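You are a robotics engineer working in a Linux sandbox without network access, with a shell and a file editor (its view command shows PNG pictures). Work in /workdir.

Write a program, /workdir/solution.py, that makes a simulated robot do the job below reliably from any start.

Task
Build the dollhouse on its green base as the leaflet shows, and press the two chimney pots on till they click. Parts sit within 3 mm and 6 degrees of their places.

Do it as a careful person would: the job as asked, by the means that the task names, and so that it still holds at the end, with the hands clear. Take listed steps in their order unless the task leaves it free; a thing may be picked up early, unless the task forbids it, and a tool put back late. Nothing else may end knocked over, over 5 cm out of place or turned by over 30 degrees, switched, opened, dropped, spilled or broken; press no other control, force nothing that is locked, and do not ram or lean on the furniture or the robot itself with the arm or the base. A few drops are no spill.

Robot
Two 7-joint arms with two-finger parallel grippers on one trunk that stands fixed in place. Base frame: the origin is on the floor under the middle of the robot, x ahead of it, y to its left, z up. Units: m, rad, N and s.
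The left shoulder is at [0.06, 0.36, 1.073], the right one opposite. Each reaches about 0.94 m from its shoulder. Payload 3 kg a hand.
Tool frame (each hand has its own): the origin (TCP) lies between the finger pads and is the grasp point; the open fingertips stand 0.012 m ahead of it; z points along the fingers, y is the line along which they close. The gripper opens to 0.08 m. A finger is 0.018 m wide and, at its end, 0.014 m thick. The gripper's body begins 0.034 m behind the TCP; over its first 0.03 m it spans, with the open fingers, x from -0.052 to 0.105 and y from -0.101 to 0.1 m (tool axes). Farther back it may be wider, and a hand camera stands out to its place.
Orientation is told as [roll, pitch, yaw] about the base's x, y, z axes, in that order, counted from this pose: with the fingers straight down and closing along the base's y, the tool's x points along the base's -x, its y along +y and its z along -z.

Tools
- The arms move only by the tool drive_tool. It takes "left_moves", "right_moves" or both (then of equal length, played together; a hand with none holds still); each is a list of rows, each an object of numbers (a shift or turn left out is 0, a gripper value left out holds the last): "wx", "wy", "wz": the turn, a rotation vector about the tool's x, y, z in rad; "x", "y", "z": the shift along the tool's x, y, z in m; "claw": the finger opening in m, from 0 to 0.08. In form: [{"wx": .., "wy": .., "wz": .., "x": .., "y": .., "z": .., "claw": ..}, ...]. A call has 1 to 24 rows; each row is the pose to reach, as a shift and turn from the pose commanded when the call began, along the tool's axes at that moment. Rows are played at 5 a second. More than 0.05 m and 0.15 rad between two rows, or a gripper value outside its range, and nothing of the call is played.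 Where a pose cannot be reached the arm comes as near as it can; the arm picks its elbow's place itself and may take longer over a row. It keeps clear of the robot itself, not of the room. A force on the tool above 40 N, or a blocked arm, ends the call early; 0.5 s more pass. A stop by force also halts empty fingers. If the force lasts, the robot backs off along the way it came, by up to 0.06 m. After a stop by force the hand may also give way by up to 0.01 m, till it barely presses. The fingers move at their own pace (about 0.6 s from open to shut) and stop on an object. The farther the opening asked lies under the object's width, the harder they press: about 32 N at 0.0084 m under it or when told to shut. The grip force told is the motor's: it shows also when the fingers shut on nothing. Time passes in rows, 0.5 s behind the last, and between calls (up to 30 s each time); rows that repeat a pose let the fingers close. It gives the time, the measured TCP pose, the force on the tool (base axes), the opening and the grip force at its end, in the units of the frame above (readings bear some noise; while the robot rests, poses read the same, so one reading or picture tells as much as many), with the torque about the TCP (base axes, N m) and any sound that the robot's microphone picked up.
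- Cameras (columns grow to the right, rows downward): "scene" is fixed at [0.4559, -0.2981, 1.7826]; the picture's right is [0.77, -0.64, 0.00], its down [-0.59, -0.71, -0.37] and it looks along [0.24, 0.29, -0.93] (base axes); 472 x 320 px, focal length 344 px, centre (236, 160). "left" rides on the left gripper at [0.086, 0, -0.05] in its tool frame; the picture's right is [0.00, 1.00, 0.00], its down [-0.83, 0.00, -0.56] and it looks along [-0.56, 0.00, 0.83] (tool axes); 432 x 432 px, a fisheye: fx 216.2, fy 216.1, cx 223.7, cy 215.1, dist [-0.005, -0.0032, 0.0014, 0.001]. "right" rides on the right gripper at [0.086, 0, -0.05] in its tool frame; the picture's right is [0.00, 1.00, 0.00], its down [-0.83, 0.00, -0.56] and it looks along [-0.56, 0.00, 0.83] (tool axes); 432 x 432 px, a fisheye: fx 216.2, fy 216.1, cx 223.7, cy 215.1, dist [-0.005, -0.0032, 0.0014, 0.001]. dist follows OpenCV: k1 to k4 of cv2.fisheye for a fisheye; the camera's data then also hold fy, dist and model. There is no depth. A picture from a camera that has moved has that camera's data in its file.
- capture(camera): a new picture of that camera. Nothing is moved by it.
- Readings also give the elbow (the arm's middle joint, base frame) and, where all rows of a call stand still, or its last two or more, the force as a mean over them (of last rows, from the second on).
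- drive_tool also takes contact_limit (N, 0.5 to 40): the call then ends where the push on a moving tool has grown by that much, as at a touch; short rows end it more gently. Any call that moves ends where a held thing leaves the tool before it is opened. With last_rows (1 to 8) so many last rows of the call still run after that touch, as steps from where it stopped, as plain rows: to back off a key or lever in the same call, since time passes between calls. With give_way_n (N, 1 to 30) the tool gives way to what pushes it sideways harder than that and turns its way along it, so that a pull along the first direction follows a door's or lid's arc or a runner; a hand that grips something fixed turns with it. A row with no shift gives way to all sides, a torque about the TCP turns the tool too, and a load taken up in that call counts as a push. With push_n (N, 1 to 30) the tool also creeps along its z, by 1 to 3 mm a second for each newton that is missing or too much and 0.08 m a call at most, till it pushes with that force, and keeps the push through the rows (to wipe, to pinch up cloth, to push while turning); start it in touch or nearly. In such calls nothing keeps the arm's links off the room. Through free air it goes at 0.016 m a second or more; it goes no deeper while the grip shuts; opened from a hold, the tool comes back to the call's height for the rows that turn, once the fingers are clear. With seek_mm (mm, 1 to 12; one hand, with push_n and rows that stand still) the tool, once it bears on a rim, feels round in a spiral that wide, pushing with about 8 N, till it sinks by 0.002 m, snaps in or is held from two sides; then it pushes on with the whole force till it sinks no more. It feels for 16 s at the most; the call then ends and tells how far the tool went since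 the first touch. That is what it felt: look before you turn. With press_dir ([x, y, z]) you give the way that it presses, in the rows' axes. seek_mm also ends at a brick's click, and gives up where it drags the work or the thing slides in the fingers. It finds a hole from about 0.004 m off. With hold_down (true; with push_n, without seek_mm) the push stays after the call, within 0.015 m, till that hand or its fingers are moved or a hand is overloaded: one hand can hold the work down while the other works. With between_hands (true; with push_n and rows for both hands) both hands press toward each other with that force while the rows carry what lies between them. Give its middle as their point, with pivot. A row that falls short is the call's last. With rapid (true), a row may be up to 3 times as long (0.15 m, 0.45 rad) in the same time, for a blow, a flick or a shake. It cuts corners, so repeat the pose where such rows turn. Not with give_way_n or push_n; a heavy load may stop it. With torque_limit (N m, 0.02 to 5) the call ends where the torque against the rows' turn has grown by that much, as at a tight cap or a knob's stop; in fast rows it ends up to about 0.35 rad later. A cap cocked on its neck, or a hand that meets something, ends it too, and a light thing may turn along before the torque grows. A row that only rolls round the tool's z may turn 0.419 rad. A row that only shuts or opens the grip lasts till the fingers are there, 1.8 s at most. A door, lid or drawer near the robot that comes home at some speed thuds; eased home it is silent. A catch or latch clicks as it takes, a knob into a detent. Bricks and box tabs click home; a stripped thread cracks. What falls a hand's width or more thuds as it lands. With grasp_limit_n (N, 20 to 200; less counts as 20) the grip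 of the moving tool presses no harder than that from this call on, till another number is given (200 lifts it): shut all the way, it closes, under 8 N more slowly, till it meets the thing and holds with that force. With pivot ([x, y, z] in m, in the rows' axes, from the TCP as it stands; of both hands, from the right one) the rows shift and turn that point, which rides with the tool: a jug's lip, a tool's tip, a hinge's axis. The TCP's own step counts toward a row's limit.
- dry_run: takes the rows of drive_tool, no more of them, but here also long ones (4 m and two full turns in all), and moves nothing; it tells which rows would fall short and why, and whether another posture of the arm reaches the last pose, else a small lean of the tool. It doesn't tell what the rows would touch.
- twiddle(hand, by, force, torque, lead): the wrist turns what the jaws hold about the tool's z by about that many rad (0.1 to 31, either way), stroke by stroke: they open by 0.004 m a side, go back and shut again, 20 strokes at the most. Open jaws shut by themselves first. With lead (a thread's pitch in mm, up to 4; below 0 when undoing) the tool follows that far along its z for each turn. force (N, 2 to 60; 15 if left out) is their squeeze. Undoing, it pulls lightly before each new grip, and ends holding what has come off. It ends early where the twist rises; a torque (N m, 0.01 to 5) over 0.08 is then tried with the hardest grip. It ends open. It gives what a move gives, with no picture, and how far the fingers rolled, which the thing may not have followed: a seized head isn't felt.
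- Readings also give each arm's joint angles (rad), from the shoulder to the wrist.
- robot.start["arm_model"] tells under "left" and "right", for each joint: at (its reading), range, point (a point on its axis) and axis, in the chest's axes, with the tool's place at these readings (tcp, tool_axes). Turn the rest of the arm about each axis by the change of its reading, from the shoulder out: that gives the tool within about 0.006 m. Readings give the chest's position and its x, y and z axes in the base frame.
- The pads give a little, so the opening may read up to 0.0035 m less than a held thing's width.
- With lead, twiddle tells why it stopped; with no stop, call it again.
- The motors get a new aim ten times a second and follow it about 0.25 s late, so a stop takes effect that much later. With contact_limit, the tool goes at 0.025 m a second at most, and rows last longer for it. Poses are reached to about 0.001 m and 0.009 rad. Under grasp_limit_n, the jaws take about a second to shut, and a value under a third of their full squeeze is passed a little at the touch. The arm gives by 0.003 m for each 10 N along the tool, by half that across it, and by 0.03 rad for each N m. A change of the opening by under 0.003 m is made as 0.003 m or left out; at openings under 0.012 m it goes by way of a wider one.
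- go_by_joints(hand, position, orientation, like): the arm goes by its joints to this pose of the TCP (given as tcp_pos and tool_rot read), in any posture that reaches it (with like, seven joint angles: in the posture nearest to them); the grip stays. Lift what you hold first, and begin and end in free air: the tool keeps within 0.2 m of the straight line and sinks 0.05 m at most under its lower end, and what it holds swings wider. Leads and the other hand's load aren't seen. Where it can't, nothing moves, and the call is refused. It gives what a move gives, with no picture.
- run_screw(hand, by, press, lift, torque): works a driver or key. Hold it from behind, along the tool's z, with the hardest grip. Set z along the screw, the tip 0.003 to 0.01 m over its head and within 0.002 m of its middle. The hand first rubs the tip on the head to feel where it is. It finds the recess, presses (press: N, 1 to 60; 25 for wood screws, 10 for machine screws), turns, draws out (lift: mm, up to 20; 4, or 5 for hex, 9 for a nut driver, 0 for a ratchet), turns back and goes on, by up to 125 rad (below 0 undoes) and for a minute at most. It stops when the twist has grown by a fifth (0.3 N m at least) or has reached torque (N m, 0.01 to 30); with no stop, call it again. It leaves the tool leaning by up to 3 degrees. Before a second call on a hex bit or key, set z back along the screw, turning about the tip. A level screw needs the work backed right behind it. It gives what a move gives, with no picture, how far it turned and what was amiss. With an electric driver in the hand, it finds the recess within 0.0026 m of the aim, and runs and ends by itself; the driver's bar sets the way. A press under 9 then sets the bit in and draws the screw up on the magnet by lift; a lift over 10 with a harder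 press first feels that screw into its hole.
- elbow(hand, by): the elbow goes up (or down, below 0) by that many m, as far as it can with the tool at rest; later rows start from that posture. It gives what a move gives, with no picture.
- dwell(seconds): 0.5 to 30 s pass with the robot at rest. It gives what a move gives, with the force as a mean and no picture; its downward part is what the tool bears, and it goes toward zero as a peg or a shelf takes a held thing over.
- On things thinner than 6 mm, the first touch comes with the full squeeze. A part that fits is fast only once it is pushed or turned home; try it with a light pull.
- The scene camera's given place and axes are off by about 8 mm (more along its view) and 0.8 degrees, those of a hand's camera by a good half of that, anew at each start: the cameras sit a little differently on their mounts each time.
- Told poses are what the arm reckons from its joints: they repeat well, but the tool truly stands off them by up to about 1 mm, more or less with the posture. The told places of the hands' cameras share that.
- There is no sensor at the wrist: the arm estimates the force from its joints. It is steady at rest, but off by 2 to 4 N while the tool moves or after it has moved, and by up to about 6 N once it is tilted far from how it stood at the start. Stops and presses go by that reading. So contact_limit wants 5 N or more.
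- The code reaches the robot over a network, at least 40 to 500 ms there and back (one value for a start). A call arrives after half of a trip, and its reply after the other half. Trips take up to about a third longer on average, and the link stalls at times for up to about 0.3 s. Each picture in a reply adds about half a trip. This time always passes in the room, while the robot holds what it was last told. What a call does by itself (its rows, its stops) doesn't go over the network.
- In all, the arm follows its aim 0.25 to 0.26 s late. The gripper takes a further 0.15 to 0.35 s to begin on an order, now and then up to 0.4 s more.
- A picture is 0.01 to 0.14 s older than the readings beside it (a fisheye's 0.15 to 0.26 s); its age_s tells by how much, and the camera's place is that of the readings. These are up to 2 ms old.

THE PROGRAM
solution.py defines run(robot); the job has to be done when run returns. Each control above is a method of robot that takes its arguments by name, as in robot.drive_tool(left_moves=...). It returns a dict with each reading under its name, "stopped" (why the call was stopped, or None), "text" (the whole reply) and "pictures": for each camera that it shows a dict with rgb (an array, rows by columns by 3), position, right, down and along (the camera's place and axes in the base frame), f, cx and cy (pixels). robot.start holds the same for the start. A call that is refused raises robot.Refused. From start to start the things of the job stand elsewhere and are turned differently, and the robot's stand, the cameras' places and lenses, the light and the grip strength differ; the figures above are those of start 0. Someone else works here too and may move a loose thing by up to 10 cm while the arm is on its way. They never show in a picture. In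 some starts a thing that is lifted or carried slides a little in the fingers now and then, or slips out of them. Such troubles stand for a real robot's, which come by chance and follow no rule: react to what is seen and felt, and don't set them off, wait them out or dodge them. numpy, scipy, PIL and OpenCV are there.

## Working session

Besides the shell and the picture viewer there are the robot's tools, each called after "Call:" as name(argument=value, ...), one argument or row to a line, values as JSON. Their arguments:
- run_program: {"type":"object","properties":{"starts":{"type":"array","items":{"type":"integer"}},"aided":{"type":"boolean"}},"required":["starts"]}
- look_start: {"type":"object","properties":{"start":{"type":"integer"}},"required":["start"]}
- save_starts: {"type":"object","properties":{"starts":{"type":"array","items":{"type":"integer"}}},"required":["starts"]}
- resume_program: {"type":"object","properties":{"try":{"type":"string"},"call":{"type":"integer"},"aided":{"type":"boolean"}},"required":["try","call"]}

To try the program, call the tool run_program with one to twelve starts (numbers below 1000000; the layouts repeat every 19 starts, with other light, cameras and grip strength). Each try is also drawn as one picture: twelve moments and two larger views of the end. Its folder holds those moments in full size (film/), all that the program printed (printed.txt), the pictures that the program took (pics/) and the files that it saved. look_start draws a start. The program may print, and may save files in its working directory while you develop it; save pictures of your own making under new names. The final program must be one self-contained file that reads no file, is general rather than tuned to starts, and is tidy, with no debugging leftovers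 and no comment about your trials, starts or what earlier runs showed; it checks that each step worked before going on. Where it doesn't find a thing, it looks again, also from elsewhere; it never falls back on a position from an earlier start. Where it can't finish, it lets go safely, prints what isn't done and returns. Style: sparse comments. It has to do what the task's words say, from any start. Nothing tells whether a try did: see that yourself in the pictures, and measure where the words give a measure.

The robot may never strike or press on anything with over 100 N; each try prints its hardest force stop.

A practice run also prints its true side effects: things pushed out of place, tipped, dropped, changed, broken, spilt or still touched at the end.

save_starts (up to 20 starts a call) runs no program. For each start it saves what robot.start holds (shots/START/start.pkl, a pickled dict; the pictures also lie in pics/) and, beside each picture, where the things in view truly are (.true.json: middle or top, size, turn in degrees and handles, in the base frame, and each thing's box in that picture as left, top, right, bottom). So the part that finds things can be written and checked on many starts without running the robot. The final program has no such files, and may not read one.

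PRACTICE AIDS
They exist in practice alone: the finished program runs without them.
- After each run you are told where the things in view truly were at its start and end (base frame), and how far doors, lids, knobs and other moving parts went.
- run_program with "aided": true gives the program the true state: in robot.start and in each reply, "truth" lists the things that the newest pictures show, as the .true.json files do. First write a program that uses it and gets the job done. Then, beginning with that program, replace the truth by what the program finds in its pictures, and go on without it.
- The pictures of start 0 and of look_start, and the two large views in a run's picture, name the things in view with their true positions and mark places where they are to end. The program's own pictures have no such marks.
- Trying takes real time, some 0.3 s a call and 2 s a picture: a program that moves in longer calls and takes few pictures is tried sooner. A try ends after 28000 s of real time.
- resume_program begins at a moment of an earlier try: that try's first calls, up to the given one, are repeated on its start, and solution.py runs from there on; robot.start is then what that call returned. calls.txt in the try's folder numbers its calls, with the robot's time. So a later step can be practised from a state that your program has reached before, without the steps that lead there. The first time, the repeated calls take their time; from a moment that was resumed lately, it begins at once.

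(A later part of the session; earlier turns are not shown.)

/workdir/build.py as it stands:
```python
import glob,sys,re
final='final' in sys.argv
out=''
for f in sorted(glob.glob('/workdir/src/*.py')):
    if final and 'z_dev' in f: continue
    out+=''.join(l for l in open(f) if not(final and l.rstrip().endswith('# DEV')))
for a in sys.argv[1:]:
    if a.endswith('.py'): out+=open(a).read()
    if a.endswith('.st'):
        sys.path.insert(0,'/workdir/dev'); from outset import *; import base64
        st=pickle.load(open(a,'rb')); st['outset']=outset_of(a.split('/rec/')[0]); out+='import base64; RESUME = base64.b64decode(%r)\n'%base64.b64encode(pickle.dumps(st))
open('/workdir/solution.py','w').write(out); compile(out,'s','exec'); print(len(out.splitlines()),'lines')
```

```bash
cd /workdir; cat src/e_plan.py
```

```text
# ---------------------------------------------------------------- planning

DOWN = np.diag([-1.0, 1.0, -1.0])
WRIST_REACH = 0.718


def hand_axes(heading, lean=(0, 0)):
    """The camera stands out toward the heading; the fingers lean toward lean, by its length."""
    return rot([lean[1], -lean[0], 0]) @ rot((heading + np.pi) * UP) @ DOWN


PALM = np.vstack([lattice((-21, 21), (-102, 102), (-34, -34))]
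                 + [lattice((-x, x), (-102, 102), (z, z), step=7) for x, z in ((25, -48), (28, -68), (32, -95))]
                 + [lattice((-52, -30), (-22, 22), (-85, -48), step=8), lattice((68, 105), (-17, 17), (-72, -36), step=8),
                    lattice((30, 68), (-10, 10), (-62, -62), step=8), lattice((-45, 45), (-45, 45), (-170, -110), step=15)])
HULL = np.vstack([PALM[::5], lattice((-9, 9), (-54, 54), (12, 12), step=18)])
WRIST = unit(lattice((-1, 1), (-1, 1), (-1, 0), step=0.3)) * 0.065


def finger_points(opening):
    one = np.vstack([lattice((-9, 9), (0, y), (z, z), step=5) for y, z in
                     ((14, 12), (14, 6), (14, 0), (14, -6), (17, -12), (21, -19), (24, -26))]) + [0, opening / 2, 0]
    return np.vstack([one, one * [1, -1, 1]])


def hand_shape(opening):
    """The fingers with a margin and the palm, to mask them in pictures."""
    outline = ((-0.3, 13.5), (16, 13.5), (27, -25), (27, -36), (-0.3, -36))
    return Shape([Solid('other', [(x, s * (opening / MM / 2 + y), z) for x in (-11, 11) for y, z in outline])
                  for s in SIDES] + [box('other', (-21, 21), (-102, 102), (-120, -34))])


def wrist_of(shoulder, T):
    flange = T[:3, 3] - 0.207 * T[:3, 2]
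    out = flange - shoulder
    return flange - 0.088 * unit(out - T[:3, 2] * (out @ T[:3, 2]))


def stretch(arm, T):
    return norm(wrist_of(arm.shoulder, T) - arm.shoulder)


def within_reach(arm, T):
    """The pose, drawn in toward the shoulder if the arm is too short for it."""
    out = wrist_of(arm.shoulder, T) - arm.shoulder
    excess = norm(out[:2]) - np.sqrt(WRIST_REACH ** 2 - out[2] ** 2)
    return shifted(T, -max(excess, 0) * unit(out * [1, 1, 0]))


def forearm_of(out):
    """The forearm's line with the elbow up, for a wrist that stands so far out from the shoulder."""
    side = unit(np.array([-out[1], out[0], 0]))
    return rot(side * (np.arccos(min((0.0476 + out @ out) / (0.7856 * norm(out)), 1)) + 0.21)) @ unit(out), side


def wrist_bend(arm, T):
    """How far the hand hangs down from the forearm's line; near zero the wrist may flip over."""
    forearm, side = forearm_of(wrist_of(arm.shoulder, T) - arm.shoulder)
    return np.arctan2(np.cross(forearm, T[:3, 2]) @ side, forearm @ T[:3, 2]) + abs(T[:3, 2] @ side)


def wrist_strain(arm, T):
    """A cost that grows as the wrist's joints near their limits, for a hand that may point anywhere."""
    z, out = T[:3, 2], wrist_of(arm.shoulder, T) - arm.shoulder
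    for _ in range(3):
        forearm, side = forearm_of(out)
        across = unit(forearm - z * (forearm @ z))
        out = T[:3, 3] - 0.207 * z - 0.088 * across - arm.shoulder
    heading = arm.split(T)[3] - np.arctan2(out[1], out[0])
    twist = heading + wrap(np.arctan2(across @ T[:3, 1], across @ T[:3, 0]) - heading) - arm.easy_heading
    roll, bend = np.arctan2(z @ side, z @ np.cross(side, forearm)), np.arccos(forearm @ z)
    return strain(arm, T) + 6 * (max(abs(roll) - 1.5, 0) + max(0.6 - bend, 0) + max(abs(twist) - 1.8, 0))


def gap(points, bodies):
    """The least distance of the points from the bodies, counted up to 3 cm."""
    least = 0.03
    for body in bodies:
        local, shape = apply(inv(body.T), points), body.shape
        local = local[((local > shape.low - least) & (local < shape.high + least)).all(1)]
        if len(local):
            least = min(least, shape.distance(local).min())
    return least


def hand_gap(arm, T, opening, part, world):
    others = [b for b in world if b is not part]
    bulk = np.vstack([apply(T, PALM), wrist_of(arm.shoulder, T) + WRIST])
    fingers = apply(T, finger_points(opening))
    return min(gap(bulk, others) - 2 * MM, gap(fingers, others), fingers[:, 2].min() - TABLE, bulk[:, 2].min() - TABLE)


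class Grasp:
    """A hand pose on a part, the part's width there and the play to come and go with (mm)."""

    def __init__(self, pose, width, play, cost, turn=0.0):
        self.pose, self.approach = pose, flat(*pose[:3, 3], turn) @ frame(R=pose[:3, :3])
        self.width, self.opening, self.cost = width * MM, min((width + play) * MM, 0.08), cost


def from_above(point, heading, lean, width, play, cost=0.0, turn=0.0):
    pose = frame(np.array(point) * MM, hand_axes(np.radians(heading), np.radians(lean)))
    return Grasp(pose, width, play, cost + norm(np.radians(lean)) ** 2 * 4 + abs(turn) / 4, np.radians(turn))


@functools.lru_cache(None)
def grasps_for(shape):
    """The grasps with which a part can be set into the house."""
    leans = range(0, 65, 5)
    if shape is STAIRS:
        return [from_above((0, y, z), 90, (0, a), 26, 22 + abs(turn), k / 4, turn)
                for a in leans for turn in (0, -12, 12, -22, 22)
                for k, (y, z) in enumerate(((19, 50), (13, 42), (5, 33), (-4, 24), (-8, 30)))]
    if shape in (DOOR_WALL, WINDOW_WALL):
        return [from_above((0, 2, 60), 90, (0, a), 59, 14, abs(a - 20) / 30) for a in leans]
    if shape in (DOOR, WINDOW):
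        return [from_above((0, 0, shape.high[2] / MM - 1), 90, (0, a), 44, 14, abs(a - 20) / 30) for a in range(0, 45, 3)]
    if shape in (SIDE_WALL, INNER_WALL):
        return [from_above((0, y, 61), 90, (0, a), 8, 14, abs(y + 8) / 20 + abs(a - 15) / 30)
                for a in leans for y in (-8, -16, -24, -32)]
    if shape is FLOOR:
        return ([from_above((27, -35.85, 11), 0, (-a, 0), 36.3, 13) for a in (0, 5, 10, 15, -5, -10, -15)]
                + [from_above((71, y, 12 if a else 11), 90, (0, a), 58, 13, 2) for y in (3, -4) for a in (0, 10, 20, 30)])
    if shape is ROOF:
        return ([from_above((0, 0, 61.5), 90, (0, a), 60, 12, abs(a - 20) / 30) for a in leans[:8]]
                + [from_above((0, 0, 58), 180, (-a, 0), 8, 14, 3) for a in leans[:5]])
    return [from_above((0, 0, z), 0, (a, 0), 16, 20, abs(a - 20) / 30 + cost) for a in leans for z, cost in ((19, 0), (26, 4))]


def strain(arm, T):
    """A cost that grows as the arm straightens or its wrist nears a limit."""
    reach, heading = stretch(arm, T), arm.split(T)[3]
    out = T[:3, 3] - arm.shoulder
    twist = abs(heading - np.arctan2(out[1], out[0]) - arm.easy_heading)
    if reach > WRIST_REACH or twist > 2.4:
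        return np.inf
    return (max(reach - 0.685, 0) / 0.012) ** 2 + 4 * max(twist - 1.9, 0) + 6 * max(0.3 - wrist_bend(arm, T), 0)


def tightness(room):
    return (max(0.006 - room, 0) / 0.002) ** 2 + 20 * (room < 0.5 * MM) if room > -1.5 * MM else np.inf


Plan = collections.namedtuple('Plan', 'cost grasp hold')
NO_PLAN = Plan(np.inf, None, None)


def cheapest(plans, extra, enough=1000):
    """The plan that is best once an extra cost is added, which is slow to reckon."""
    found = [NO_PLAN]
    for cost, grasp, hold in sorted(plans, key=lambda p: p[0]):
        if cost >= min(p.cost for p in found) or len(found) > enough:
            break
        cost += extra(grasp, hold)
        found += [Plan(cost, grasp, hold)] * bool(cost < np.inf)
    return min(found, key=lambda p: p.cost)


def repeat_cost(part, hold):
    """A cost for holds that are like those which have failed."""
    cosines = [(hold * failed)[:3, :2].sum(0) for failed in part.failed_holds if norm((hold - failed)[:3, 3]) < 0.015]
    return sum(20 * (max(x, 0) ** 4 + y ** 4) for x, y in cosines)


def facing(arm, part, seat):
    """A round part's seat is turned so that a grasp's lean points away from the shoulder."""
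    out = seat[:3, 3] - arm.shoulder
    return flat(*seat[:3, 3], np.arctan2(out[1], out[0])) if part is POT else seat


def holds_for(part):
    """Each grasp with its cost and its hand pose on the part, for each way round that the part may go."""
    spins = symmetries(part.shape)
    if part.shape is ROOF or not (part.stray or part.shape is POT):
        spins = spins[:1]
    return [(grasp.cost, grasp, spin @ grasp.approach) for grasp in grasps_for(part.shape) for spin in spins]


def plan_grasp(arm, part, goal, world):
    """The best grasp that is in reach and in the clear both at the part and where it is let go."""
    goal = facing(arm, part.shape, goal)

    def crowding(grasp, hold):
        return tightness(min(gap(apply(hold, PALM), [Body('', part.shape)]),
                             *(hand_gap(arm, T, grasp.opening, part, world) for T in (part.T @ hold, goal @ grasp.pose))))

    return cheapest([(cost + repeat_cost(part, hold) + strain(arm, part.T @ hold) + strain(arm, goal @ grasp.pose), grasp, hold)
                     for cost, grasp, hold in holds_for(part) if (part.T @ hold)[2, 2] < -0.4], crowding)


def outlook(arm, spot, eye):
    """A hand pose that shows the spot from about the eye's place."""
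    out, heading = unit((spot - arm.shoulder) * [1, 1, 0]), arm.split(arm.T)[3]

    def option(back, turn, lean):
        T = arm.viewpoint(eye - back * out, turn, lean * out[:2])
        sight = unit(spot - eye + back * out) @ T[:3, :3] @ unit(np.array([-0.35, 0, 1]))
        return strain(arm, T) + 40 * back - 30 * sight + 12 * max(0.45 - wrist_bend(arm, T), 0) + abs(turn - heading) / 2, T

    return min(itertools.starmap(option, itertools.product(
        (0, 0.03, 0.06, 0.1, 0.15, 0.22, 0.3), arm.easy_heading + np.arange(-2.4, 2.5, 0.4), np.arange(0, 0.7, 0.15))),
        key=lambda o: o[0])[1]


def outline_gap(body, T, other):
    """The gap between the footprints of a body at pose T and another body."""
    corners = [apply(pose, [(x, y, 0) for x in (s.low[0], s.high[0]) for y in (s.low[1], s.high[1])])[:, :2]
               for pose, s in ((T, body.shape), (other.T, other.shape))]
    a, b = (c @ np.hstack([T[:2, :2], other.T[:2, :2]]) for c in corners)
    return max((a.min(0) - b.max(0)).max(), (b.min(0) - a.max(0)).max())


def site_strain(left, right, T):
    """How far the arms have to stretch for the farthest steps with the base at T."""
    reaches = [stretch(left, T @ frame((0.048, 0.046, 0.104), hand_axes(np.pi / 2, (0, 0.5)))),
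               stretch(left, T @ frame((0, 0.048, 0.078), hand_axes(np.pi / 2, (0, 0.5)))),
               stretch(left, T @ frame((0.091, -0.028, 0.08), hand_axes(np.pi / 2, (0, 0.5)))),
               stretch(right, T @ frame((0.027, -0.036, 0.1), hand_axes(0))) - 0.01,
               stretch(right, facing(right, POT, T @ frame((-0.068, 0, 0.25))) @ frame(R=hand_axes(0, (0.5, 0))))]
    return np.log(np.exp(np.array(reaches) / 0.005).sum()) * 0.005


def plan_site(left, right, base, world):
    """Poses that slide the base to where both arms reach all of the house and the floors stay free."""
    others = [b for b in world if not b.carrier and b is not base]
    palms = [apply(b.T @ grasps_for(FLOOR)[0].pose, PALM) for b in others if b.shape is FLOOR]
    palms = np.vstack([np.zeros((1, 3))] + [p[p[:, 2] < TABLE + 0.1] for p in palms])

    def cost(T):
        room = min(outline_gap(base, T, b) for b in others)
        walls = [Body('', SIDE_WALL, T @ frame((x, -0.004, 0.018))) for x in (-0.091, 0, 0.091)]
        return (max(site_strain(left, right, T), 0.665) + 0.05 * norm(T[:2, 3] - base.T[:2, 3])
                + 0.02 * abs(wrap(yaw_of(T) - yaw_of(base.T))) + 3 * max(0.006 - room, 0)
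                + 3 * max(0.009 - gap(palms, walls), 0) + max(-2.0 - yaw_of(T), 0))

    path, least = [base.T], cost(base.T)
    steps = [s for s in itertools.product((-2 * MM, 0, 2 * MM), (-2 * MM, 0, 2 * MM), (-0.015, 0, 0.015)) if any(s)]
    while True:
        T = path[-1]
        options = [flat(T[0, 3] + dx, T[1, 3] + dy, T[2, 3], yaw_of(T) + turn) for dx, dy, turn in steps]
        costs = [cost(option) for option in options]
        if min(costs) > least - 1e-5:
            return path
        path, least = path + [options[np.argmin(costs)]], min(costs)


# ---------------------------------------------------------------- turning a fallen part in two hands

MEETING = np.array([0.62, 0.0, 1.08])
TURNS = Rotation.random(4000, RANDOM).as_matrix()
# closing axis, width, and the places (xs, ys, zs) between pairs of faces
SHORT_PINCHES = [(0, 8, [0], (-37, -18, 18, 37), (8, 35, 62)), (2, 70, [0], (-15, 15), [35]),
                 (1, 32, [0], (-29, 29), (10, 36)), (1, 5.4, (-4, 0, 4), [0], (74, 80))]
LONG_PINCHES = [(1, 8, (-80, -20, 20, 80), [0], (8, 62)), (0, 59, [0], [0], (46, 60)), (2, 70, (-18, 18), [0], [35]),
                (2, 30, (-48, 48), [0], [15]), (2, 10, [-48], [0], [5]), (0, 28.5, (-80.75, 80.75), [0], (42, 60))]
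PINCHES = {
    SIDE_WALL: SHORT_PINCHES, INNER_WALL: SHORT_PINCHES, DOOR_WALL: LONG_PINCHES, WINDOW_WALL: LONG_PINCHES,
    WINDOW: [(0, 44, [0], [0], (3, 18, 33)), (1, 15, (-14, 0, 14), [0], (4, 32)), (2, 44, (-12, 12), [0], [18])],
    DOOR: [(0, 44, [0], [0], (5, 28, 51)), (1, 15, (-14, 0, 14), [0], (4, 28, 52)), (2, 64, (-12, 12), [0], [28])],
    STAIRS: [(0, 26, [0], (-18, 0, 22), [9]), (0, 26, [0], [22], (30, 52)), (1, 63, [0], [0], [3]),
             (2, 69, [0], [30], [34.5]), (2, 39.4, [0], [-7], [19.7])],
    FLOOR: [(2, 9, (-45, 0, 60), (-42, 42), [4.5]), (1, 36.3, [27], [-35.85], [4.5]), (1, 22.2, [27], [42.9], [4.5]),
            (0, 58, [71], [7], [4.5])],
    ROOF: [(0, 60, [0], [0], [55]), (1, 8, (-20, 0, 20), [0], [55]), (1, 22, (-68, 68), [0], [51])],
    POT: [(0, 16, [0], [0], (-1, 4, 12))],
}


@functools.lru_cache(None)
def pinches(shape, step, depths, slack=0):
    """Grasps from all sides, more or less deep. With slack the fingers come askew and turn the part as they shut."""
    grasps, part = [], [Body('', shape)]
    skews = [slack * unit(np.array([x, 0, z])) for x in (-1, 0, 1) for z in (-1, 0, 1) if bool(x or z) == bool(slack)]
    for axis, width, *places in PINCHES[shape]:
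        by_peg = width < 6
        face = lattice((-7, 7), (0, 0), (-6, 10), step=2) if by_peg else lattice((-4, 4), (0, 0), (-6, 6))
        pads = np.vstack([face + (0, side * (width / 2 - 0.5) * MM, 0) for side in SIDES])
        for point, side, angle, back in itertools.product(itertools.product(*places), SIDES, range(0, 360, step), depths):
            y = side * np.eye(3)[axis]
            z = rot(np.radians(angle) * y) @ np.roll(y, 1)
            pose = frame((point - back * z) * MM, np.column_stack([np.cross(y, z), y, z]))
            grasp = Grasp(pose, width, 16 + 35 * slack, back / 3 + 40 * norm(pose[:3, 3] - shape.middle) + 20 * by_peg)
            if (shape.distance(apply(pose, pads)).reshape(2, -1).min(1).max() < 0.2 * MM
                    and gap(apply(pose, finger_points(grasp.width + 2 * MM)), part) > 0.8 * MM
                    and gap(apply(pose, PALM), part) > 4 * MM):
                grasps += [(grasp.cost, grasp, pose @ frame(R=rot(skew))) for skew in skews if not (slack and by_peg)]
    return grasps


def endings(arm, part, goal, world):
    """The best holds with which the arm could set the part at the goal."""
    goal = facing(arm, part.shape, goal)
    costs = {grasp: strain(arm, goal @ grasp.pose) + tightness(hand_gap(arm, goal @ grasp.pose, grasp.opening, part, world))
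             for grasp in grasps_for(part.shape)}
    plans = [(cost + costs[grasp], grasp, hold) for cost, grasp, hold in holds_for(part)
             if costs[grasp] < 25 and np.allclose(grasp.approach, grasp.pose)]
    return sorted(plans, key=lambda p: p[0])[:400 if part.shape is POT else 30]


def hands_gap(A, opening_a, B, opening_b):
    (fingers_a, palm_a), (fingers_b, palm_b) = ((apply(T, finger_points(opening)), apply(T, PALM))
                                                for T, opening in ((A, opening_a), (B, opening_b)))
    return min(cKDTree(a).query(b, distance_upper_bound=0.03)[0].min() - margin for a, b, margin in (
        (fingers_a, fingers_b, 2 * MM), (fingers_a, palm_b, 7 * MM), (palm_a, fingers_b, 7 * MM), (palm_a, palm_b, 14 * MM)))


def meetings(giver, held, taker, hold):
    """Poses of the part for a hand-over with their costs, the best first."""
    hands = ((giver, held), (taker, hold))
    askew = sum(1 - TURNS @ pose[:3, 2] @ unit(np.array([0.3, -0.7 * arm.sign, -0.65])) for arm, pose in hands)
    poses = [(askew[k], frame(MEETING, TURNS[k]) @ frame(-held[:3, 3])) for k in np.argsort(askew)[:60]]
    return sorted(((8 * cost + sum(wrist_strain(arm, T @ pose) for arm, pose in hands), T) for cost, T in poses), key=lambda m: m[0])


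def plan_handover(part, giver, held, opening, taker, options, onward=lambda grasp: 0):
    """The best of the taker's holds while the giver has its own."""
    def meeting(grasp, hold):
        room = hands_gap(held, opening, hold, grasp.opening) if held[:3, 2] @ hold[:3, 2] < 0.5 else 0
        if room < 1.5 * MM:
            return np.inf
        return max(0.008 - room, 0) / MM + max(meetings(giver, held, taker, hold)[0][0] - 3, 0) + onward(grasp)

    return cheapest([(cost + repeat_cost(part, hold), grasp, hold) for cost, grasp, hold in options], meeting, 4)


def plan_pinch(arm, part, world, slack, onward):
    """The best way for the arm to take up a part as it lies."""
    def crowding(grasp, hold):
        room = np.inf
        for up in (0, 0.012, 0.03):
            room = min(room, hand_gap(arm, shifted(part.T @ hold, up * UP), grasp.opening, None, world))
            if room < -0.5 * MM:
                return np.inf
        return tightness(room + 2 * MM) + onward(grasp)

    return cheapest([(cost + 30 * slack + repeat_cost(part, hold) + strain(arm, T) + 6 * (1 + T[2, 2]), grasp, hold)
                     for cost, grasp, hold in pinches(part.shape, 15, (0, 5, 9, 13, 17), slack)
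                     for T in [part.T @ hold] if T[2, 2] < -0.45], crowding, 25)


def free_ways(arms, part, world):
    """Shifts along which a part can slide, the ones after which it is easiest to take first."""
    others, points, ways = [b for b in world if b is not part], apply(part.T, part.shape.points), []
    tilt = np.tan(np.arccos(min(abs(part.T[2, :3]).max(), 1)))
    touching = min(gap(points, others), 0) - 1.5 * MM
    for turn, length in itertools.product(np.arange(12) * np.pi / 6, (0.02, 0.04)):
        slopes = (length * np.array([np.cos(turn), np.sin(turn), climb]) for climb in (0, tilt))
        way = next((w for w in slopes if all(gap(points + k * w, others) > touching for k in (0.25, 0.5, 0.75, 1))), None)
        if way is not None and all(low + 0.06 < v < high - 0.06 or abs(v - (low + high) / 2) < abs(v - step - (low + high) / 2)
                                   for v, step, (low, high) in zip(middle_of(part) + way, way, WORK_AREA)):
            moved = Body('', part.shape, shifted(part.T, way))
            arm = min(arms, key=lambda a: norm(middle_of(moved) - a.shoulder))
            ease = plan_pinch(arm, moved, others + [moved], 0, lambda grasp: 0).cost
            ways.append((min(ease, 40) + 150 * norm(moved.T[:2, 3] - part.rest[:2, 3]) + 200 * way[2], way))
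    return [way for _, way in sorted(ways, key=lambda w: w[0])]


def plan_drag(arm, part, way, world):
    """A pose for the shut fingers on top of a part, from which they can draw it along."""
    middle, fingers = middle_of(part), finger_points(0)
    rays = unit(middle + lattice((-90, 90), (-90, 90), (0, 0), step=5) * part.shape.radius / 0.09 - (middle + UP))
    reach, _, normal = part.shape.cast(apply(inv(part.T), middle + UP), rays @ part.T[:3, :3])
    level = np.isfinite(reach) & (normal @ part.T[2, :3] > 0.8)
    spots = RANDOM.permutation(middle + UP + rays[level] * reach[level, None])[:60]
    out, plans = unit(middle - arm.shoulder)[:2], []
    for heading, lean, side in itertools.product(arm.easy_heading + np.arange(-2.4, 2.5, 0.4), (0, 0.3, 0.6, 0.85), (0, -1, 1)):
        R = hand_axes(heading, lean * unit(out))
        points = fingers @ R.T
        tip = points[points[:, 2] < points[:, 2].min() + MM].mean(0) + side * 0.01 * R[:, 1] * (not lean)
        plans += [(100 * norm(np.cross(spot - middle, unit(way))) + 2 * lean + abs(side), None, frame(spot - tip, R)) for spot in spots]

    def crowding(_, T):
        ends = T, shifted(T, way)
        cost = sum(strain(arm, end) for end in ends)
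        if cost == np.inf or gap(np.vstack([apply(T, fingers), apply(T, PALM) - 5 * MM * UP]), [part]) < -1.5 * MM:
            return np.inf
        return cost + tightness(min(hand_gap(arm, end, 0, part, world) for end in ends))

    return cheapest(plans, crowding, 20)


def plan_rest(arm, part, world):
    """A hand pose that lays the load low on a flat top, clear of other things."""
    held, shape, plans = inv(part.T) @ arm.T, part.shape, []
    tops = [b for b in world if b.shape in (FLOOR, LONG_RACK, SHORT_RACK) and not (b.carrier or b.stray)]
    for top, x, yaw, R in itertools.product(tops, (-0.06, -0.03, 0, 0.03, 0.06), np.arange(3) * np.pi / 6, RIGHT_ANGLES):
        spot, height = apply(top.T, (x, 0, top.shape.high[2])), -((shape.corners - shape.middle) @ R[2]).min()
        T = flat(*spot + (height + MM) * UP, yaw) @ frame(R=R) @ frame(-shape.middle) @ held
        if T[2, 2] < -0.3:
            plans.append((100 * height + 6 * T[2, 2] + 20 * norm(spot[:2] - MEETING[:2]) + strain(arm, T), top, T))

    def crowding(top, T):
        room = gap(apply(T @ inv(held), shape.points), [b for b in world if b not in (top, part)])
        return tightness(min(room, hand_gap(arm, T, arm.grasp.opening, part, world))) - room / 0.005 + 6

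    return cheapest(plans, crowding, 20).hold
```

```bash
cd /workdir; sed -n 1,300p src/g_task.py
```

```text
# ---------------------------------------------------------------- building

SURVEY = [((0.60, 0.41), np.pi, 0), ((0.60, 0.25), np.pi, 0), ((0.58, 0.06), np.pi - 0.3, 0), ((0.70, 0.18), np.pi / 2, 0),
          ((0.74, 0.03), -0.3, 0.36), ((0.79, 0.23), 0, 0.4), ((0.80, 0.41), 0, 0.4)]
AROUND = [((0.05, 0), (0, 0.11), (-0.12, 0), (0, -0.11)), ((0.1, -0.16), (-0.1, -0.16), (-0.1, 0.16), (0.1, 0.16))]
SETTLED = (0.006, 0.006, 0.0007, 0.003, 0.003, 0.05)
SLIDES = np.array([1, 0, 1, 0, 1, 0])
NEW_HOLD, KNOWN_HOLD = (0.0015, 0.0005, 0.001, 0.004, 0.012, 0.005), (0.0004, 0.0005, 0.0003, 0.004, 0.002, 0.005)
SLID_HOLD = (0.006, 0.0005, 0.006, 0.004, 0.2, 0.005)
PROBES = 1.4 * MM * np.array([(0, 0), (0, 0), (0, 1), (0, -1), (1, 0), (-1, 0), (0, 2), (0, -2),
                              (1, 1), (-1, -1), (1, -1), (-1, 1), (2, 0), (-2, 0)])


def mm(x, y, z):
    return frame(np.array([x, y, z]) * MM)


def levelled(body):
    return flat(*body.T[:2, 3], body.level, yaw_of(body.T))


def misfit(body, T):
    """How far the body's corners are from where pose T would put them."""
    return norm(apply(body.T, body.shape.corners) - apply(T, body.shape.corners), axis=1).max()


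def between_pads(T):
    """What is left of a deviation in the tool's frame once the pads have centred the part."""
    return twisted(np.eye(4), twist_between(np.eye(4), T) * SLIDES)


def backed(T, by):
    return T @ frame((0, 0, -by))


class Step:
    """One of the parts goes to a seat on the base. It slides in by entry and is let go early by so much (mm)."""

    def __init__(self, arm, parts, seat, entry=8, early=0):
        self.arm, self.parts, self.seat = arm, parts, mm(*seat)
        self.entry, self.early = entry * MM, early * MM

    def free_parts(self):
        free = [part for part in self.parts if not part.seated]
        return [part for part in free if part.stray] or free


class Builder:
    def __init__(self, robot):
        self.robot = robot
        self.left, self.right = self.arms = left, right = Arm(robot, 'left'), Arm(robot, 'right')
        self.scene = scene = Scene()
        self.base = scene.base
        near, middle, far = ([window] for window in scene.windows)
        ground = [Step(left, [scene.door_wall], (0, 46, 18)), Step(left, [scene.door], (-48, 46, 28), 64, 17),
                  Step(left, near, (48, 46, 48), 44, 17)]
        upper = [Step(left, [scene.window_wall], (0, 46, 97)), Step(left, far, (-48, 46, 127), 44, 17),
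                 Step(left, middle, (48, 46, 127), 44, 17)]
        self.steps = [Step(right, [scene.stairs], (27, -2, 18))]
        for z, back in ((18, ground), (97, upper)):
            self.steps += back + [Step(left, scene.side_walls, (x, -4, z)) for x in (91, -91)]
            self.steps += [Step(left, scene.inner_walls, (0, -4, z)), Step(right, scene.floors, (0, 0, z + 70), 7)]
        self.steps += [Step(right, [scene.roof], (0, -4, 176))] + [Step(right, scene.pots, (x, -4, 233.3), 10) for x in (-68, 68)]

    def other(self, arm):
        return self.left if arm is self.right else self.right

    def build(self):
        if resume(self): self.survey = lambda: None  # DEV
        self.survey()
        while self.steps:
            checkpoint(self)  # DEV
            step = self.steps[0]
            if step.parts[0].shape is DOOR_WALL and self.will_bar(self.scene.windows[0]):
                self.set_aside(self.scene.windows[0], 18)
            if step.early and not step.parts[0].stray and self.choose(step)[2] is NO_PLAN:
                self.set_aside(step.parts[0], 18 if step.seat[2, 3] < 0.097 else 97)
            self.carry_out(step)
            self.steps.pop(0)
        for arm in self.arms:
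            self.park(arm)

    def carry_out(self, step):
        for _ in range(12):
            try:
                arm = self.fetch(step)
                if arm and self.place(step, arm):
                    return
            except Dropped as drop:
                if self.recover(step, *drop.args):
                    return
        raise Trouble(f'the {step.parts[0].name} could not be set')

    def will_bar(self, window):
        """Whether the door wall, once it stands, will keep the hand from a window in the rack."""
        house = [Body('', step.parts[0].shape, self.base.T @ step.seat) for step in self.steps[:2]]
        return min(gap(apply(window.T @ grasp.pose, PALM), house) for grasp in grasps_for(WINDOW)[4:9]) < 6 * MM

    def set_aside(self, part, level):
        """Stands a door or window in the empty room, where the hand can take it at any lean."""
        self.carry_out(Step(self.left, [part], (-48, -20, level + 4), 0))

    def lay_down(self, arm):
        """Lays the load on a clear top, or else where it was taken from."""
        part, goal = arm.load, plan_rest(arm, arm.load, self.scene.world)
        if goal is None:
            goal = frame(apply(part.rest, part.shape.middle) - middle_of(part) + arm.T[:3, 3] - 0.05 * UP, arm.T[:3, :3])
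        note('  LAY DOWN', goal[:3, 3].round(3), goal[:3, 2].round(2))  # DEV
        self.park(self.other(arm))
        self.travel(arm, shifted(goal, (self.clear_height(arm, goal) - goal[2, 3]) * UP))
        arm.creep(shifted(goal, -3 * MM * UP))
        arm.let_go()
        part.hand_to(None)
        part.stray = True
        arm.rise(0.05, speed=0.05)

    def start_over(self, arm):
        part = arm.load
        self.lay_down(arm)
        self.search(part, middle_of(part))

    def give_up(self):
        for arm in self.arms:
            with contextlib.suppress(Trouble, Dropped, self.robot.Refused):
                if arm.load:
                    self.lay_down(arm)
            arm.load = None
        for arm in self.arms:
            with contextlib.suppress(Trouble, self.robot.Refused):
                arm.rise(0.03, speed=0.05)
                self.park(arm)

    # ---- getting about

    def clear_height(self, arm, T):
        """The TCP's height at which hand and load, turned as in pose T, pass over all that is near."""
        points, margin = apply(T, HULL), 0.032 if arm.load else 0.022
        if arm.load:
            points = np.vstack([points, apply(T @ inv(arm.T) @ arm.load.T, arm.load.shape.points)])
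        lift = TABLE + 0.105 - points[:, 2].min()
        for body in self.scene.world:
            corners = apply(body.T, body.shape.corners)
            near = ((points > corners.min(0) - 0.035) & (points < corners.max(0) + 0.035))[:, :2].all(1)
            if body is not arm.load and near.any():
                lift = max(lift, corners[:, 2].max() + margin - points[near, 2].min())
        return T[2, 3] + lift

    def hover(self, arm, pose):
        return shifted(pose, np.clip(self.clear_height(arm, pose) - pose[2, 3], 0.05, 0.11) * UP)

    def route(self, arm, goal):
        """Straight up, across no higher than need be, and straight down."""
        way = [arm.T] + arm.path([frame((*goal[:2, 3], arm.T[2, 3]), goal[:3, :3])], 0.17)
        need = np.pad([self.clear_height(arm, T) for T in way], 1, 'edge')
        need = np.maximum.reduce([need[:-2], need[1:-1], need[2:], np.linspace(arm.T[2, 3], goal[2, 3], len(way))])
        way = [shifted(T, (z - T[2, 3]) * UP) for T, z in zip(way, filled(need))]
        return way[:1] + way + way[-1:] + [goal]

    def travel(self, arm, goal, claw=None):
        for k in range(3):
            arrived = arm.move(*self.route(arm, goal), claw=claw, rest=2)
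            if not arrived and not arm.short:
                raise Trouble(f'the {arm.side} hand met something on its way')
            if arrived and (k or not arm.is_wound()):
                return
            arm.unwind()
        raise Trouble(f'the {arm.side} hand cannot reach its place')

    def park(self, arm):
        goal = frame((0.62 if arm.load else 0.48, 0.40 * arm.sign, 1.0), hand_axes(0.6 * arm.sign))
        if norm(arm.T[:3, 3] - goal[:3, 3]) > 0.02:
            self.travel(arm, goal)

    # ---- looking

    def survey(self):
        views = []
        for aside in ((0, 0, 0), (0.02, 0.07, -0.04)):
            for arm in self.arms:
                self.park(self.other(arm))
                for (x, y), heading, lean in SURVEY:
                    heading, eye = heading * arm.sign, np.add((x, y, 1.03), aside) * [1, arm.sign, 1]
                    self.travel(arm, arm.viewpoint(eye, heading, lean * np.array([np.cos(heading), np.sin(heading)])), 0.08)
                    views.append(arm.look())
                    record('survey', views[-1], self)  # DEV
                balance(arm, [view for view in views if view.arm is arm])
            missing = self.scene.read_survey(views)
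            if not missing:
                return
        raise Trouble('not found: ' + ', '.join(missing))

    def observe(self, arm, body, hold=KNOWN_HOLD, least=0.42):
        """Fits a thing, and the hand's load, to a new picture; gives the view if the thing is still there."""
        view, world = arm.look(), self.scene.world + [self.other(arm).body()]
        record('pre ' + body.name, view, self)  # DEV
        DEV['txt'] = []  # DEV
        if arm.load:
            self.fit_load(arm, view, hold)
        before, free = body.T, Free(body, body.spread) if body.stray else Free(body, SETTLED, levelled(body))
        share, _ = support(fit([view], [free], world, (5, 2.5, 1.3), self.scene.marks(body)))
        there = share > least and misfit(body, before) < 6 * MM
        DEV['txt'] = ['see', body.name, '%.2f/%d' % (share, _), fmt(twist_between(before, body.T))] + DEV['txt']  # DEV
        if not there:
            body.T = before
        elif body.stray and body.shape is WINDOW:
            find_top(view, body, world)
        record('post', view, self)  # DEV
        note(*DEV['txt'])  # DEV
        return view if there else None

    def fit_load(self, arm, view, spread):
        """Follows the load in the fingers, also where it has slid down or swung."""
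        hold, world = arm.hold, self.scene.world
        known = arm.T @ between_pads(hold.local)
        share, _ = support(fit([view], [Free(hold, spread, known)], world, (5, 2.5, 1.3), [arm.load]))
        DEV['txt'] += ['held %.2f/%d' % (share, _), fmt(twist_between(np.eye(4), arm.hold.local))]  # DEV
        if share < (0.66 if spread is NEW_HOLD else 0.5):
            steady = hold.T
            seeds = [shifted(known, -down * UP) @ frame(R=rot((0, swing, 0)))
                     for down in np.arange(0, 0.026, 0.006) for swing in (0, -0.25, 0.25, -0.5, 0.5)]
            if best_fit([view], Free(hold, SLID_HOLD), seeds, world, (8, 4, 2, 1.3), [arm.load]) < share + 0.11:
                hold.T = steady
            else: DEV['txt'] += ['SLID %.2f/%d' % support(fit([view], [Free(hold, SLID_HOLD)], world, (1.3,), [arm.load])), fmt(twist_between(np.eye(4), arm.hold.local))]  # DEV

    def look_around(self, spot, offsets):
        """Pictures of a spot from above, set off along and across the nearer free arm."""
        arm = min(self.arms, key=lambda a: norm(spot - a.shoulder) + bool(a.load))
        self.park(self.other(arm))
        out, views = unit((spot - arm.shoulder) * [1, 1, 0]), []
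        for along, across in offsets:
            goal = outlook(arm, spot, spot + along * out + across * np.cross(UP, out) + 0.22 * UP)
            self.travel(arm, shifted(goal, max(self.clear_height(arm, goal) - goal[2, 3], 0) * UP), 0.08)
            views.append(arm.look())
            record('around', views[-1], self)  # DEV
        return views

    def search(self, body, spot):
        """Looks for a thing that has been moved or has fallen: twice about the spot, then to its sides."""
        is_part, views = any(body in step.parts for step in self.steps), []
        sides = [np.array([np.mean(WORK_AREA[0]), np.clip(spot[1] + s * 0.24, -0.5, 0.4), TABLE + 0.05]) for s in SIDES]
        for centre, offsets in [(spot, AROUND[0]), (spot, AROUND[1])] + [(side, AROUND[0]) for side in sides]:
            views = views * (centre is spot) + self.look_around(centre, offsets)
            area = [(v - 0.22, v + 0.22) for v in centre[:2]]
            if not (body.stray or body.carrier) and self.scene.find(body, views, area, least=0.55):
                note('  found', body.name, 'moved by', np.round((body.T[:2, 3] - spot[:2]) / MM))  # DEV
                return
            if is_part and track_down(body, views, self.scene, centre[:2]):
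                body.hand_to(None)
                body.stray = True
                return
        raise Trouble(f'the {body.name} is not to be found')

    def recover(self, step, arm):
        """Finds a load that has slipped out; True if it has fallen into its seat and sits there."""
        part, arm.load = arm.load, None
        note('DROP', (self.scene.loose + self.scene.riders).index(part), part.name, 'hand', arm.T[:3, 3].round(3), 'rest', apply(part.rest, part.shape.middle).round(3))  # DEV
        fall, seat = middle_of(part), self.base.T @ step.seat
        below = [apply(b.T, b.shape.corners)[:, 2].max() for b in self.scene.world
                 if b is not part and norm(middle_of(b)[:2] - fall[:2]) < b.shape.radius]
        likely = min(part.rest, seat, key=lambda T: norm(T[:2, 3] - fall[:2]))
        part.carrier, part.local, part.stray, part.grooves[:] = None, likely, True, FAINT_GROOVE
        arm.rise(0.04, speed=0.05)
        checkpoint(self, part, np.r_[fall[:2], max([TABLE + 0.03] + below)])  # DEV
        self.search(part, np.r_[fall[:2], max([TABLE + 0.03] + below)])
        return self.fell_home(step, arm, part)

    def fell_home(self, step, arm, part):
        offs = [twist_between(self.base.T @ step.seat, part.T @ spin) for spin in symmetries(part.shape)]
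        in_line = any(norm(off[:2]) < 3 * MM and off[2] < step.entry - 3 * MM and norm(off[3:]) < 0.15 for off in offs)
        note('  IN LINE' * in_line)  # DEV
        return in_line and (part.shape is not POT or arm.clicked) and self.settle(step, arm, part, step.seat)

    # ---- picking

    def goal_of(self, step):
        return shifted(self.base.T @ step.seat, step.early * UP)

    def choose(self, step):
        """The arm and the part to go on with, and a grasp that serves from there to the seat."""
        options = []
        for k, part in enumerate(step.free_parts()):
            for arm in self.arms if part.stray else [step.arm]:
                plan = plan_grasp(arm, part, self.goal_of(step), self.scene.world)
                order = 100 * part.T[0, 3] if part.shape is FLOOR else 3 * k
                options.append((plan.cost + order + 5 * (arm is not step.arm), arm, part, plan))
        return min(options, key=lambda o: o[0])[1:]

    def fetch(self, step):
        """Gets a part into a hand that can set it; gives that arm, or None after a miss."""
        arm, part, plan = self.choose(step)
        if plan.cost < 40 or (plan is not NO_PLAN and not part.stray):
            return arm if self.pick(arm, part, plan) else None
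        ends = {a: endings(a, part, self.goal_of(step), self.scene.world) for a in self.arms}

        @functools.lru_cache(None)
        def onward(giver, grasp):
            return plan_handover(part, giver, grasp.pose, grasp.opening, self.other(giver), ends[self.other(giver)]).cost

        best = (plan.cost - 20, arm, plan)
        for slack in (0, 0.3, 0.55):
```

```bash
cd /workdir; sed -n 300,600p src/g_task.py; cat dev/inject.py
```

```text
        for slack in (0, 0.3, 0.55):
            for a in self.arms if best[0] > 35 + 30 * slack else ():
                pinch = plan_pinch(a, part, self.scene.world, slack, lambda grasp: min(onward(a, grasp), 25))
                best = min(best, (pinch.cost, a, pinch), key=lambda option: option[0])
        cost, arm, pinch = best
        if cost > 50 + 25 * part.drags and self.drag(part):
            return None
        if pinch is NO_PLAN:
            raise Trouble(f'no grasp on the {part.name} is in reach')
        if not self.pick(arm, part, pinch):
            return None
        return arm if pinch is plan else self.turn_upright(arm, ends, onward)

    def drag(self, part):
        """Draws a part clear with the fingertips on top of it; False if there is no way to."""
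        world = self.scene.world
        for way, arm in itertools.product(free_ways(self.arms, part, world)[:6], self.arms):
            cost, _, pose = plan_drag(arm, part, way, world)
            if cost < 30:
                break
        else:
            return False
        note('  DRAG', arm.side, (way / MM).round(), 'cost %.1f lean %.0f' % (cost, np.degrees(np.arccos(-pose[2, 2]))), pose[:3, 3].round(3))  # DEV
        self.park(self.other(arm))
        self.travel(arm, self.hover(arm, pose), 0)
        if arm.creep(shifted(pose, 3 * MM * UP)):
            arm.move(pose, shifted(pose, way), speed=0.015, push_n=6, press_dir=(-pose[2, :3]).tolist())
            note('  dragged', ((arm.T - pose)[:3, 3] / MM).round(), arm.force)  # DEV
        arm.rise(0.05, speed=0.05)
        part.failed_holds, part.drags = [], part.drags + 1
        self.search(part, middle_of(part))
        return True

    def turn_upright(self, arm, ends, onward):
        """Passes the load from hand to hand till one has it as it is to be set; gives that arm."""
        part = arm.load
        for _ in range(10):
            taker = self.other(arm)
            hands = part, arm, inv(part.T) @ arm.T, arm.grasp.opening, taker
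            plan = last = plan_handover(*hands, ends[taker])
            if last.cost > 40:
                plan = min(last, plan_handover(*hands, pinches(part.shape, 30, (0, 7)), lambda grasp: onward(taker, grasp)),
                           key=lambda p: p.cost)
            if plan is NO_PLAN:
                break
            if self.hand_over(arm, taker, plan):
                if plan is last:
                    return taker
                arm = taker
        return self.start_over(arm)

    def pick(self, arm, part, plan):
        self.park(self.other(arm))
        root, pose = root_of(part), part.T @ plan.hold
        note('==', part.name, arm.side, 'lean %.0f cost %.1f' % (np.degrees(np.arccos(-pose[2, 2])), plan.cost), *(['w%.0f' % (plan.grasp.width / MM), 'skew', twist_between(plan.grasp.pose, plan.hold)[3:].round(1)] * part.stray))  # DEV
        self.travel(arm, self.hover(arm, pose), plan.grasp.opening)
        if not self.observe(arm, root, least=0.3 if part.stray else 0.42):
            self.search(root, middle_of(root))
            part.failed_holds += [plan.hold] * part.stray
            return False
        if not near_pose(pose, part.T @ plan.hold, 0.02, 0.5):
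            return False
        pose = part.T @ plan.hold
        arm.move(shifted(pose, (arm.T[2, 3] - pose[2, 3] - 0.01) * UP), rest=0)
        arm.creep(pose)
        there = self.observe(arm, root, least=0.25) or part.stray
        if not near_pose(pose, part.T @ plan.hold, 0.02, 0.5):
            arm.rise(0.06, speed=0.05)
            return False
        if there and near_pose(arm.T, pose, 4 * MM, 0.05) and self.grip(arm, part, plan):
            part.rest = part.T
            if arm.rise(0.025, speed=0.03, rest=0):
                return True
            arm.creep(pose)
            arm.let_go()
            part.hand_to(None)
            part.stray = True
        note('  MISS', bool(there), fmt(twist_between(pose, arm.T)))  # DEV
        part.failed_holds += [plan.hold] * part.stray
        arm.set_fingers(plan.grasp.opening)
        arm.rise(0.06, speed=0.05)
        lost = part if there or part.stray else root
        self.search(lost, middle_of(lost))
        return False

    def grip(self, arm, part, plan):
        """Shuts the fingers; if they feel the part's width, the part rides with the hand from then on."""
        arm.set_fingers(0)
        note('  grip %.1f' % (arm.width / MM), fmt(twist_between(arm.T, part.T @ plan.hold)))  # DEV
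        if not -3.5 * MM < arm.width - plan.grasp.width < 2 * MM:
            return False
        arm.hold.local = between_pads(inv(arm.T) @ part.T @ plan.hold)
        part.carrier, part.local, part.failed_holds, part.spread = arm.hold, inv(plan.grasp.pose), [], SEATED
        arm.load, arm.grasp, arm.grip_width, arm.clicked = part, plan.grasp, arm.width, False
        return True

    def hand_over(self, giver, taker, plan):
        """The taker gets the giver's load; False if the giver still has it."""
        part, held = giver.load, inv(giver.load.T) @ giver.T
        note('  HANDOVER to', taker.side, 'cost %.1f' % plan.cost, plan.hold[:3, 3].round(3), plan.hold[:3, 2].round(2))  # DEV

        def way_in(arm, pose):
            return shifted(pose, (0, 0.25 * arm.sign, 0.04)), backed(pose, 0.11), backed(pose, 0.06)

        def seen_as_planned(arm):
            before = part.T
            self.observe(arm, part, NEW_HOLD, 0.3)
            return near_pose(before, part.T, 0.04, 0.8)

        self.travel(giver, frame(MEETING, hand_axes(giver.split(giver.T)[3])))
        for cost, T in meetings(giver, held, taker, plan.hold)[:10]:
            if cost < np.inf and giver.can_follow(T @ held) and giver.move(T @ held, rest=2):
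                if not seen_as_planned(giver):
                    return False
                if taker.can_follow(*way_in(taker, part.T @ plan.hold), part.T @ plan.hold):
                    break
        else:
            part.failed_holds.append(plan.hold)
            return False
        near = taker.move(*way_in(taker, part.T @ plan.hold), claw=plan.grasp.opening, speed=0.15, rest=2)
        taken = False
        if near and seen_as_planned(taker):
            taker.creep(backed(part.T @ plan.hold, 0.04), part.T @ plan.hold)
            if seen_as_planned(taker):
                taken = near_pose(taker.T, part.T @ plan.hold, 5 * MM, 0.12) and self.grip(taker, part, plan)
                part.failed_holds += [plan.hold] * (not taken)
        if taken:
            giver.let_go()
        else:
            taker.set_fingers(plan.grasp.opening)
        leaver = giver if taken else taker
        leaver.move(*way_in(leaver, leaver.T)[::-1], speed=0.1)
        self.park(leaver)
        return taken

    # ---- placing

    def hand_pose(self, arm, seat, offset=(0, 0, 0)):
        """The hand's pose that puts its load at the seat, with an offset in the house's axes."""
        return self.base.T @ frame(offset) @ seat @ inv(arm.hold.local @ arm.load.local)

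    def offsets(self, part, seat):
        """Where the part's lower corners are, counted from their seated places in the house's axes."""
        low, high = part.shape.low, part.shape.high
        corners = [(x, y, low[2]) for x in (low[0], high[0]) for y in (low[1], high[1])]
        return apply(inv(self.base.T) @ part.T, corners) - apply(seat, corners)

    def place(self, step, arm):
        """Sets the load in its seat and lets go; False if it has not stayed there."""
        part = arm.load
        seat = inv(self.base.T) @ facing(arm, part.shape, self.base.T @ step.seat)
        if not (self.bring(step, arm, seat) and self.insert(step, arm, seat)):
            self.start_over(arm)
            return False
        if part.shape is STAIRS:
            self.slide_base(arm)
        arm.let_go()
        arm.rise(0.05, speed=0.05, rest=2)
        return self.settle(step, arm, part, seat)

    def settle(self, step, arm, part, seat):
        """Counts a part to the house once it is seen in its seat."""
        part.carrier, part.local, part.stray = self.base, seat, False
        if not self.sits(step, arm, part, seat):
            part.hand_to(None)
            part.stray = True
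            return not step.entry
        part.seated = step.entry > 0
        part.local = seat if part.seated else flat(*part.local[:2, 3], seat[2, 3], yaw_of(part.local))
        return True

    def bring(self, step, arm, seat):
        """Brings the load to just above its seat, after a look at both from higher up."""
        shape = arm.load.shape
        aside = np.array([0, -3 * MM * (shape in (SIDE_WALL, INNER_WALL)), 0])
        for _ in range(4):
            goal = self.hand_pose(arm, seat)
            above = max(self.clear_height(arm, goal) - goal[2, 3], step.entry + 0.025)
            vantage = 0.07 * (UP - np.r_[unit(arm.grasp.pose[:2, 0]), 0]) if shape in (FLOOR, ROOF) else above * UP
            self.travel(arm, self.hand_pose(arm, seat, vantage))
            if not self.observe(arm, self.base, NEW_HOLD):
                self.search(self.base, middle_of(self.base))
                self.park(self.other(arm))
                continue
            arm.move(self.hand_pose(arm, seat, aside + (above - 0.008) * UP), speed=0.1)
            if arm.creep(self.hand_pose(arm, seat, aside + (step.entry + 9 * MM) * UP)):
                return True
            note('  TOUCH on the way down')  # DEV
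        return False

    def insert(self, step, arm, seat):
        part = arm.load
        for k, probe in enumerate(PROBES):
            probe = np.r_[probe, 0]
            self.align(arm, seat, probe + (step.entry + 3 * MM) * UP, NEW_HOLD if k else KNOWN_HOLD)
            arm.clicked = False
            arm.move(self.hand_pose(arm, seat, probe + (step.early - 1 * MM) * UP), speed=0.01, contact_limit=8)
            height = self.offsets(part, seat)[:, 2].mean() - step.early
            note('  height %.1f' % (height / MM), arm.force)  # DEV
            if part.shape is POT:
                if height < 7 * MM and self.press(arm, 32):
                    return True
            elif height < 5 * MM:
                if height > 2.2 * MM:
                    self.press(arm, 14)
                return True
            arm.move(self.hand_pose(arm, seat, probe + (step.entry + 6 * MM) * UP), speed=0.03)
        return False

    def align(self, arm, seat, offset, hold):
        for _ in range(4):
            goal = self.hand_pose(arm, seat, offset)
            arm.move(shifted(goal, 6 * MM * UP), goal, speed=0.03, rest=2)
            self.observe(arm, self.base, hold)
            note('  off', fmt(twist_between(self.base.T @ seat, arm.load.T)))  # DEV
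            if norm((self.offsets(arm.load, seat) - offset)[:, :2], axis=1).max() < 0.7 * MM:
                return
            hold = KNOWN_HOLD

    def press(self, arm, force):
        """Pushes straight down, harder step by step, and eases off again; True at a click."""
        depth = 0
        while not arm.clicked and arm.force[2] < force and depth < 0.03:
            arm.rise(-3 * MM, speed=0.01)
            depth += 3 * MM
            note('  press', arm.clicked, arm.force)  # DEV
        if depth > 3 * MM:
            arm.rise(depth - 3 * MM, speed=0.03)
        return arm.clicked

    def slide_base(self, arm):
        """Draws the base by the staircase to where both arms can work on all of the house."""
        hold = inv(self.base.T) @ arm.T
        path = plan_site(self.left, self.right, self.base, [b for b in self.scene.world if b is not arm.load])
        arm.move(*[T @ hold for T in path[2:-1:2] + path[-2:]], speed=0.03)
        note('  slide', len(path), fmt(twist_between(self.base.T, path[-1])), arm.force)  # DEV
        self.base.T = arm.T @ inv(hold)

    def sits(self, step, arm, part, seat):
        """Looks whether a part that was let go is in its seat, and taps it home if it stands proud."""
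        world, middle = self.scene.world, frame(part.shape.middle)

        def is_home():
            return near_pose(part.local @ middle, seat @ middle, 2.7 * MM, 0.08)

        view = self.observe(arm, self.base)
        seeds = [self.base.T @ frame(up * UP) @ seat for up in (0, 4 * MM)]
        share = best_fit([view], Free(part, SEATED), seeds, world, (4, 2, 1)) if view else 0
        note('  check %.2f' % share, fmt(twist_between(seat, part.local)))  # DEV
        if share > 0.5 and is_home():
            return True
        for _ in range(3):
            part.local = seat
            views = self.look_around(middle_of(part), AROUND[0])
            fit(views, [Free(self.base, SETTLED, levelled(self.base))], world, seen=self.scene.marks(self.base))
            share, _ = support(fit(views, [Free(part, SEATED)], world))
            if not (share > 0.6 and is_home() or track_down(part, views, self.scene, middle_of(part)[:2])):
                raise Trouble(f'the {part.name} is not to be seen in its place')
            off = twist_between(seat @ middle, part.local @ middle)
            note('  RECHECK %.2f' % share, fmt(off))  # DEV
            if is_home() or norm(off[:2]) > 4 * MM or norm(off[3:]) > 0.2 or not step.entry:
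                return is_home()
            pose = part.T @ arm.grasp.pose
            self.park(self.other(arm))
            self.travel(arm, shifted(pose, 0.05 * UP), 0)
            arm.move(shifted(pose, -off[2] * UP), speed=0.02, contact_limit=15)
            arm.rise(0.04, speed=0.05)
        return False


def run(robot):
    builder = Builder(robot)
    if TEST: return TEST(builder)  # DEV
    try:
        builder.build()
        print('The dollhouse is built and both pots have clicked.')
    except (Trouble, Dropped, robot.Refused) as trouble:
        note('END', repr(trouble))  # DEV
        builder.give_up()
        print(f'Stopped: {trouble}. Not done:', ', '.join(step.parts[0].name for step in builder.steps))
class Proxy:
    def __init__(s, b, prob):
        s.real, s.b, s.prob, s.due, s.clock = b.robot, b, prob, {}, {}
        s.rng = np.random.default_rng(SEED + sum(int(p['rgb'].sum()) for p in b.robot.start.get('pictures', {}).values()))
    def __getattr__(s, k): return getattr(s.real, k)
    def drive_tool(s, **kw):
        arm = s.b.left if 'left_moves' in kw else s.b.right; key = arm.side + '_moves'; rows = kw[key]; part = arm.load
        if part is not None and part not in s.due:
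            s.due[part] = s.rng.uniform(0.9, 5.5) if s.rng.random() < s.prob.get(part.name, s.prob['*']) else np.inf
        if part is not None and s.due[part] < np.inf:
            k = int(s.due[part] / 0.2)
            if k < len(rows) and not kw.get('contact_limit'):
                s.due[part] = np.inf; k = max(k, 0)
                rows = rows[:k] + [dict(r, claw=min(arm.width + 0.006, 0.08)) for r in (rows[k:k + 2] + rows[-1:])[:2]]
                s.real.drive_tool(**{key: rows}); DEV['calls'] += 1
                reply = dict(s.real.drive_tool(**{key: [{'claw': 0.0}] * 3})); reply['stopped'] = 'INJECTED: the held thing left the tool'
                return reply
            s.due[part] -= 0.2 * len(rows) + 0.6
        return s.real.drive_tool(**kw)
def TEST(b):
    b.robot = b.left.robot = b.right.robot = Proxy(b, PROB)
    for k in range(3):
        try:
            b.build(); print('done'); return
        except (Trouble, Dropped, b.robot.Refused) as trouble:
            note('END', repr(trouble)); b.give_up(); print('Stopped:', trouble, len(b.steps))
            step = b.steps.pop(0); b.survey = lambda: None; globals()['RESUME'] = None
            if step.parts[0].shape not in (SIDE_WALL, INNER_WALL, POT, WINDOW, DOOR) or not b.steps: return
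            for p in step.parts: p.seated |= p.stray
SEED, PROB = 0, {'*': 0.0, 'side wall': 0.6, 'inner wall': 0.6, 'roof': 0.7, 'chimney pot': 0.7, 'door': 0.3}
```

```bash
cd /workdir; cp -r src dev/bak4; python build.py final; grep -n "DEV\|note(\|record(\|trace(" solution.py | head
```

```text
1864 lines
778:    part.T = max((part.T @ turn for turn in alike), key=lambda T: np.trace(T[:3, :3] @ before[:3, :3].T))
```

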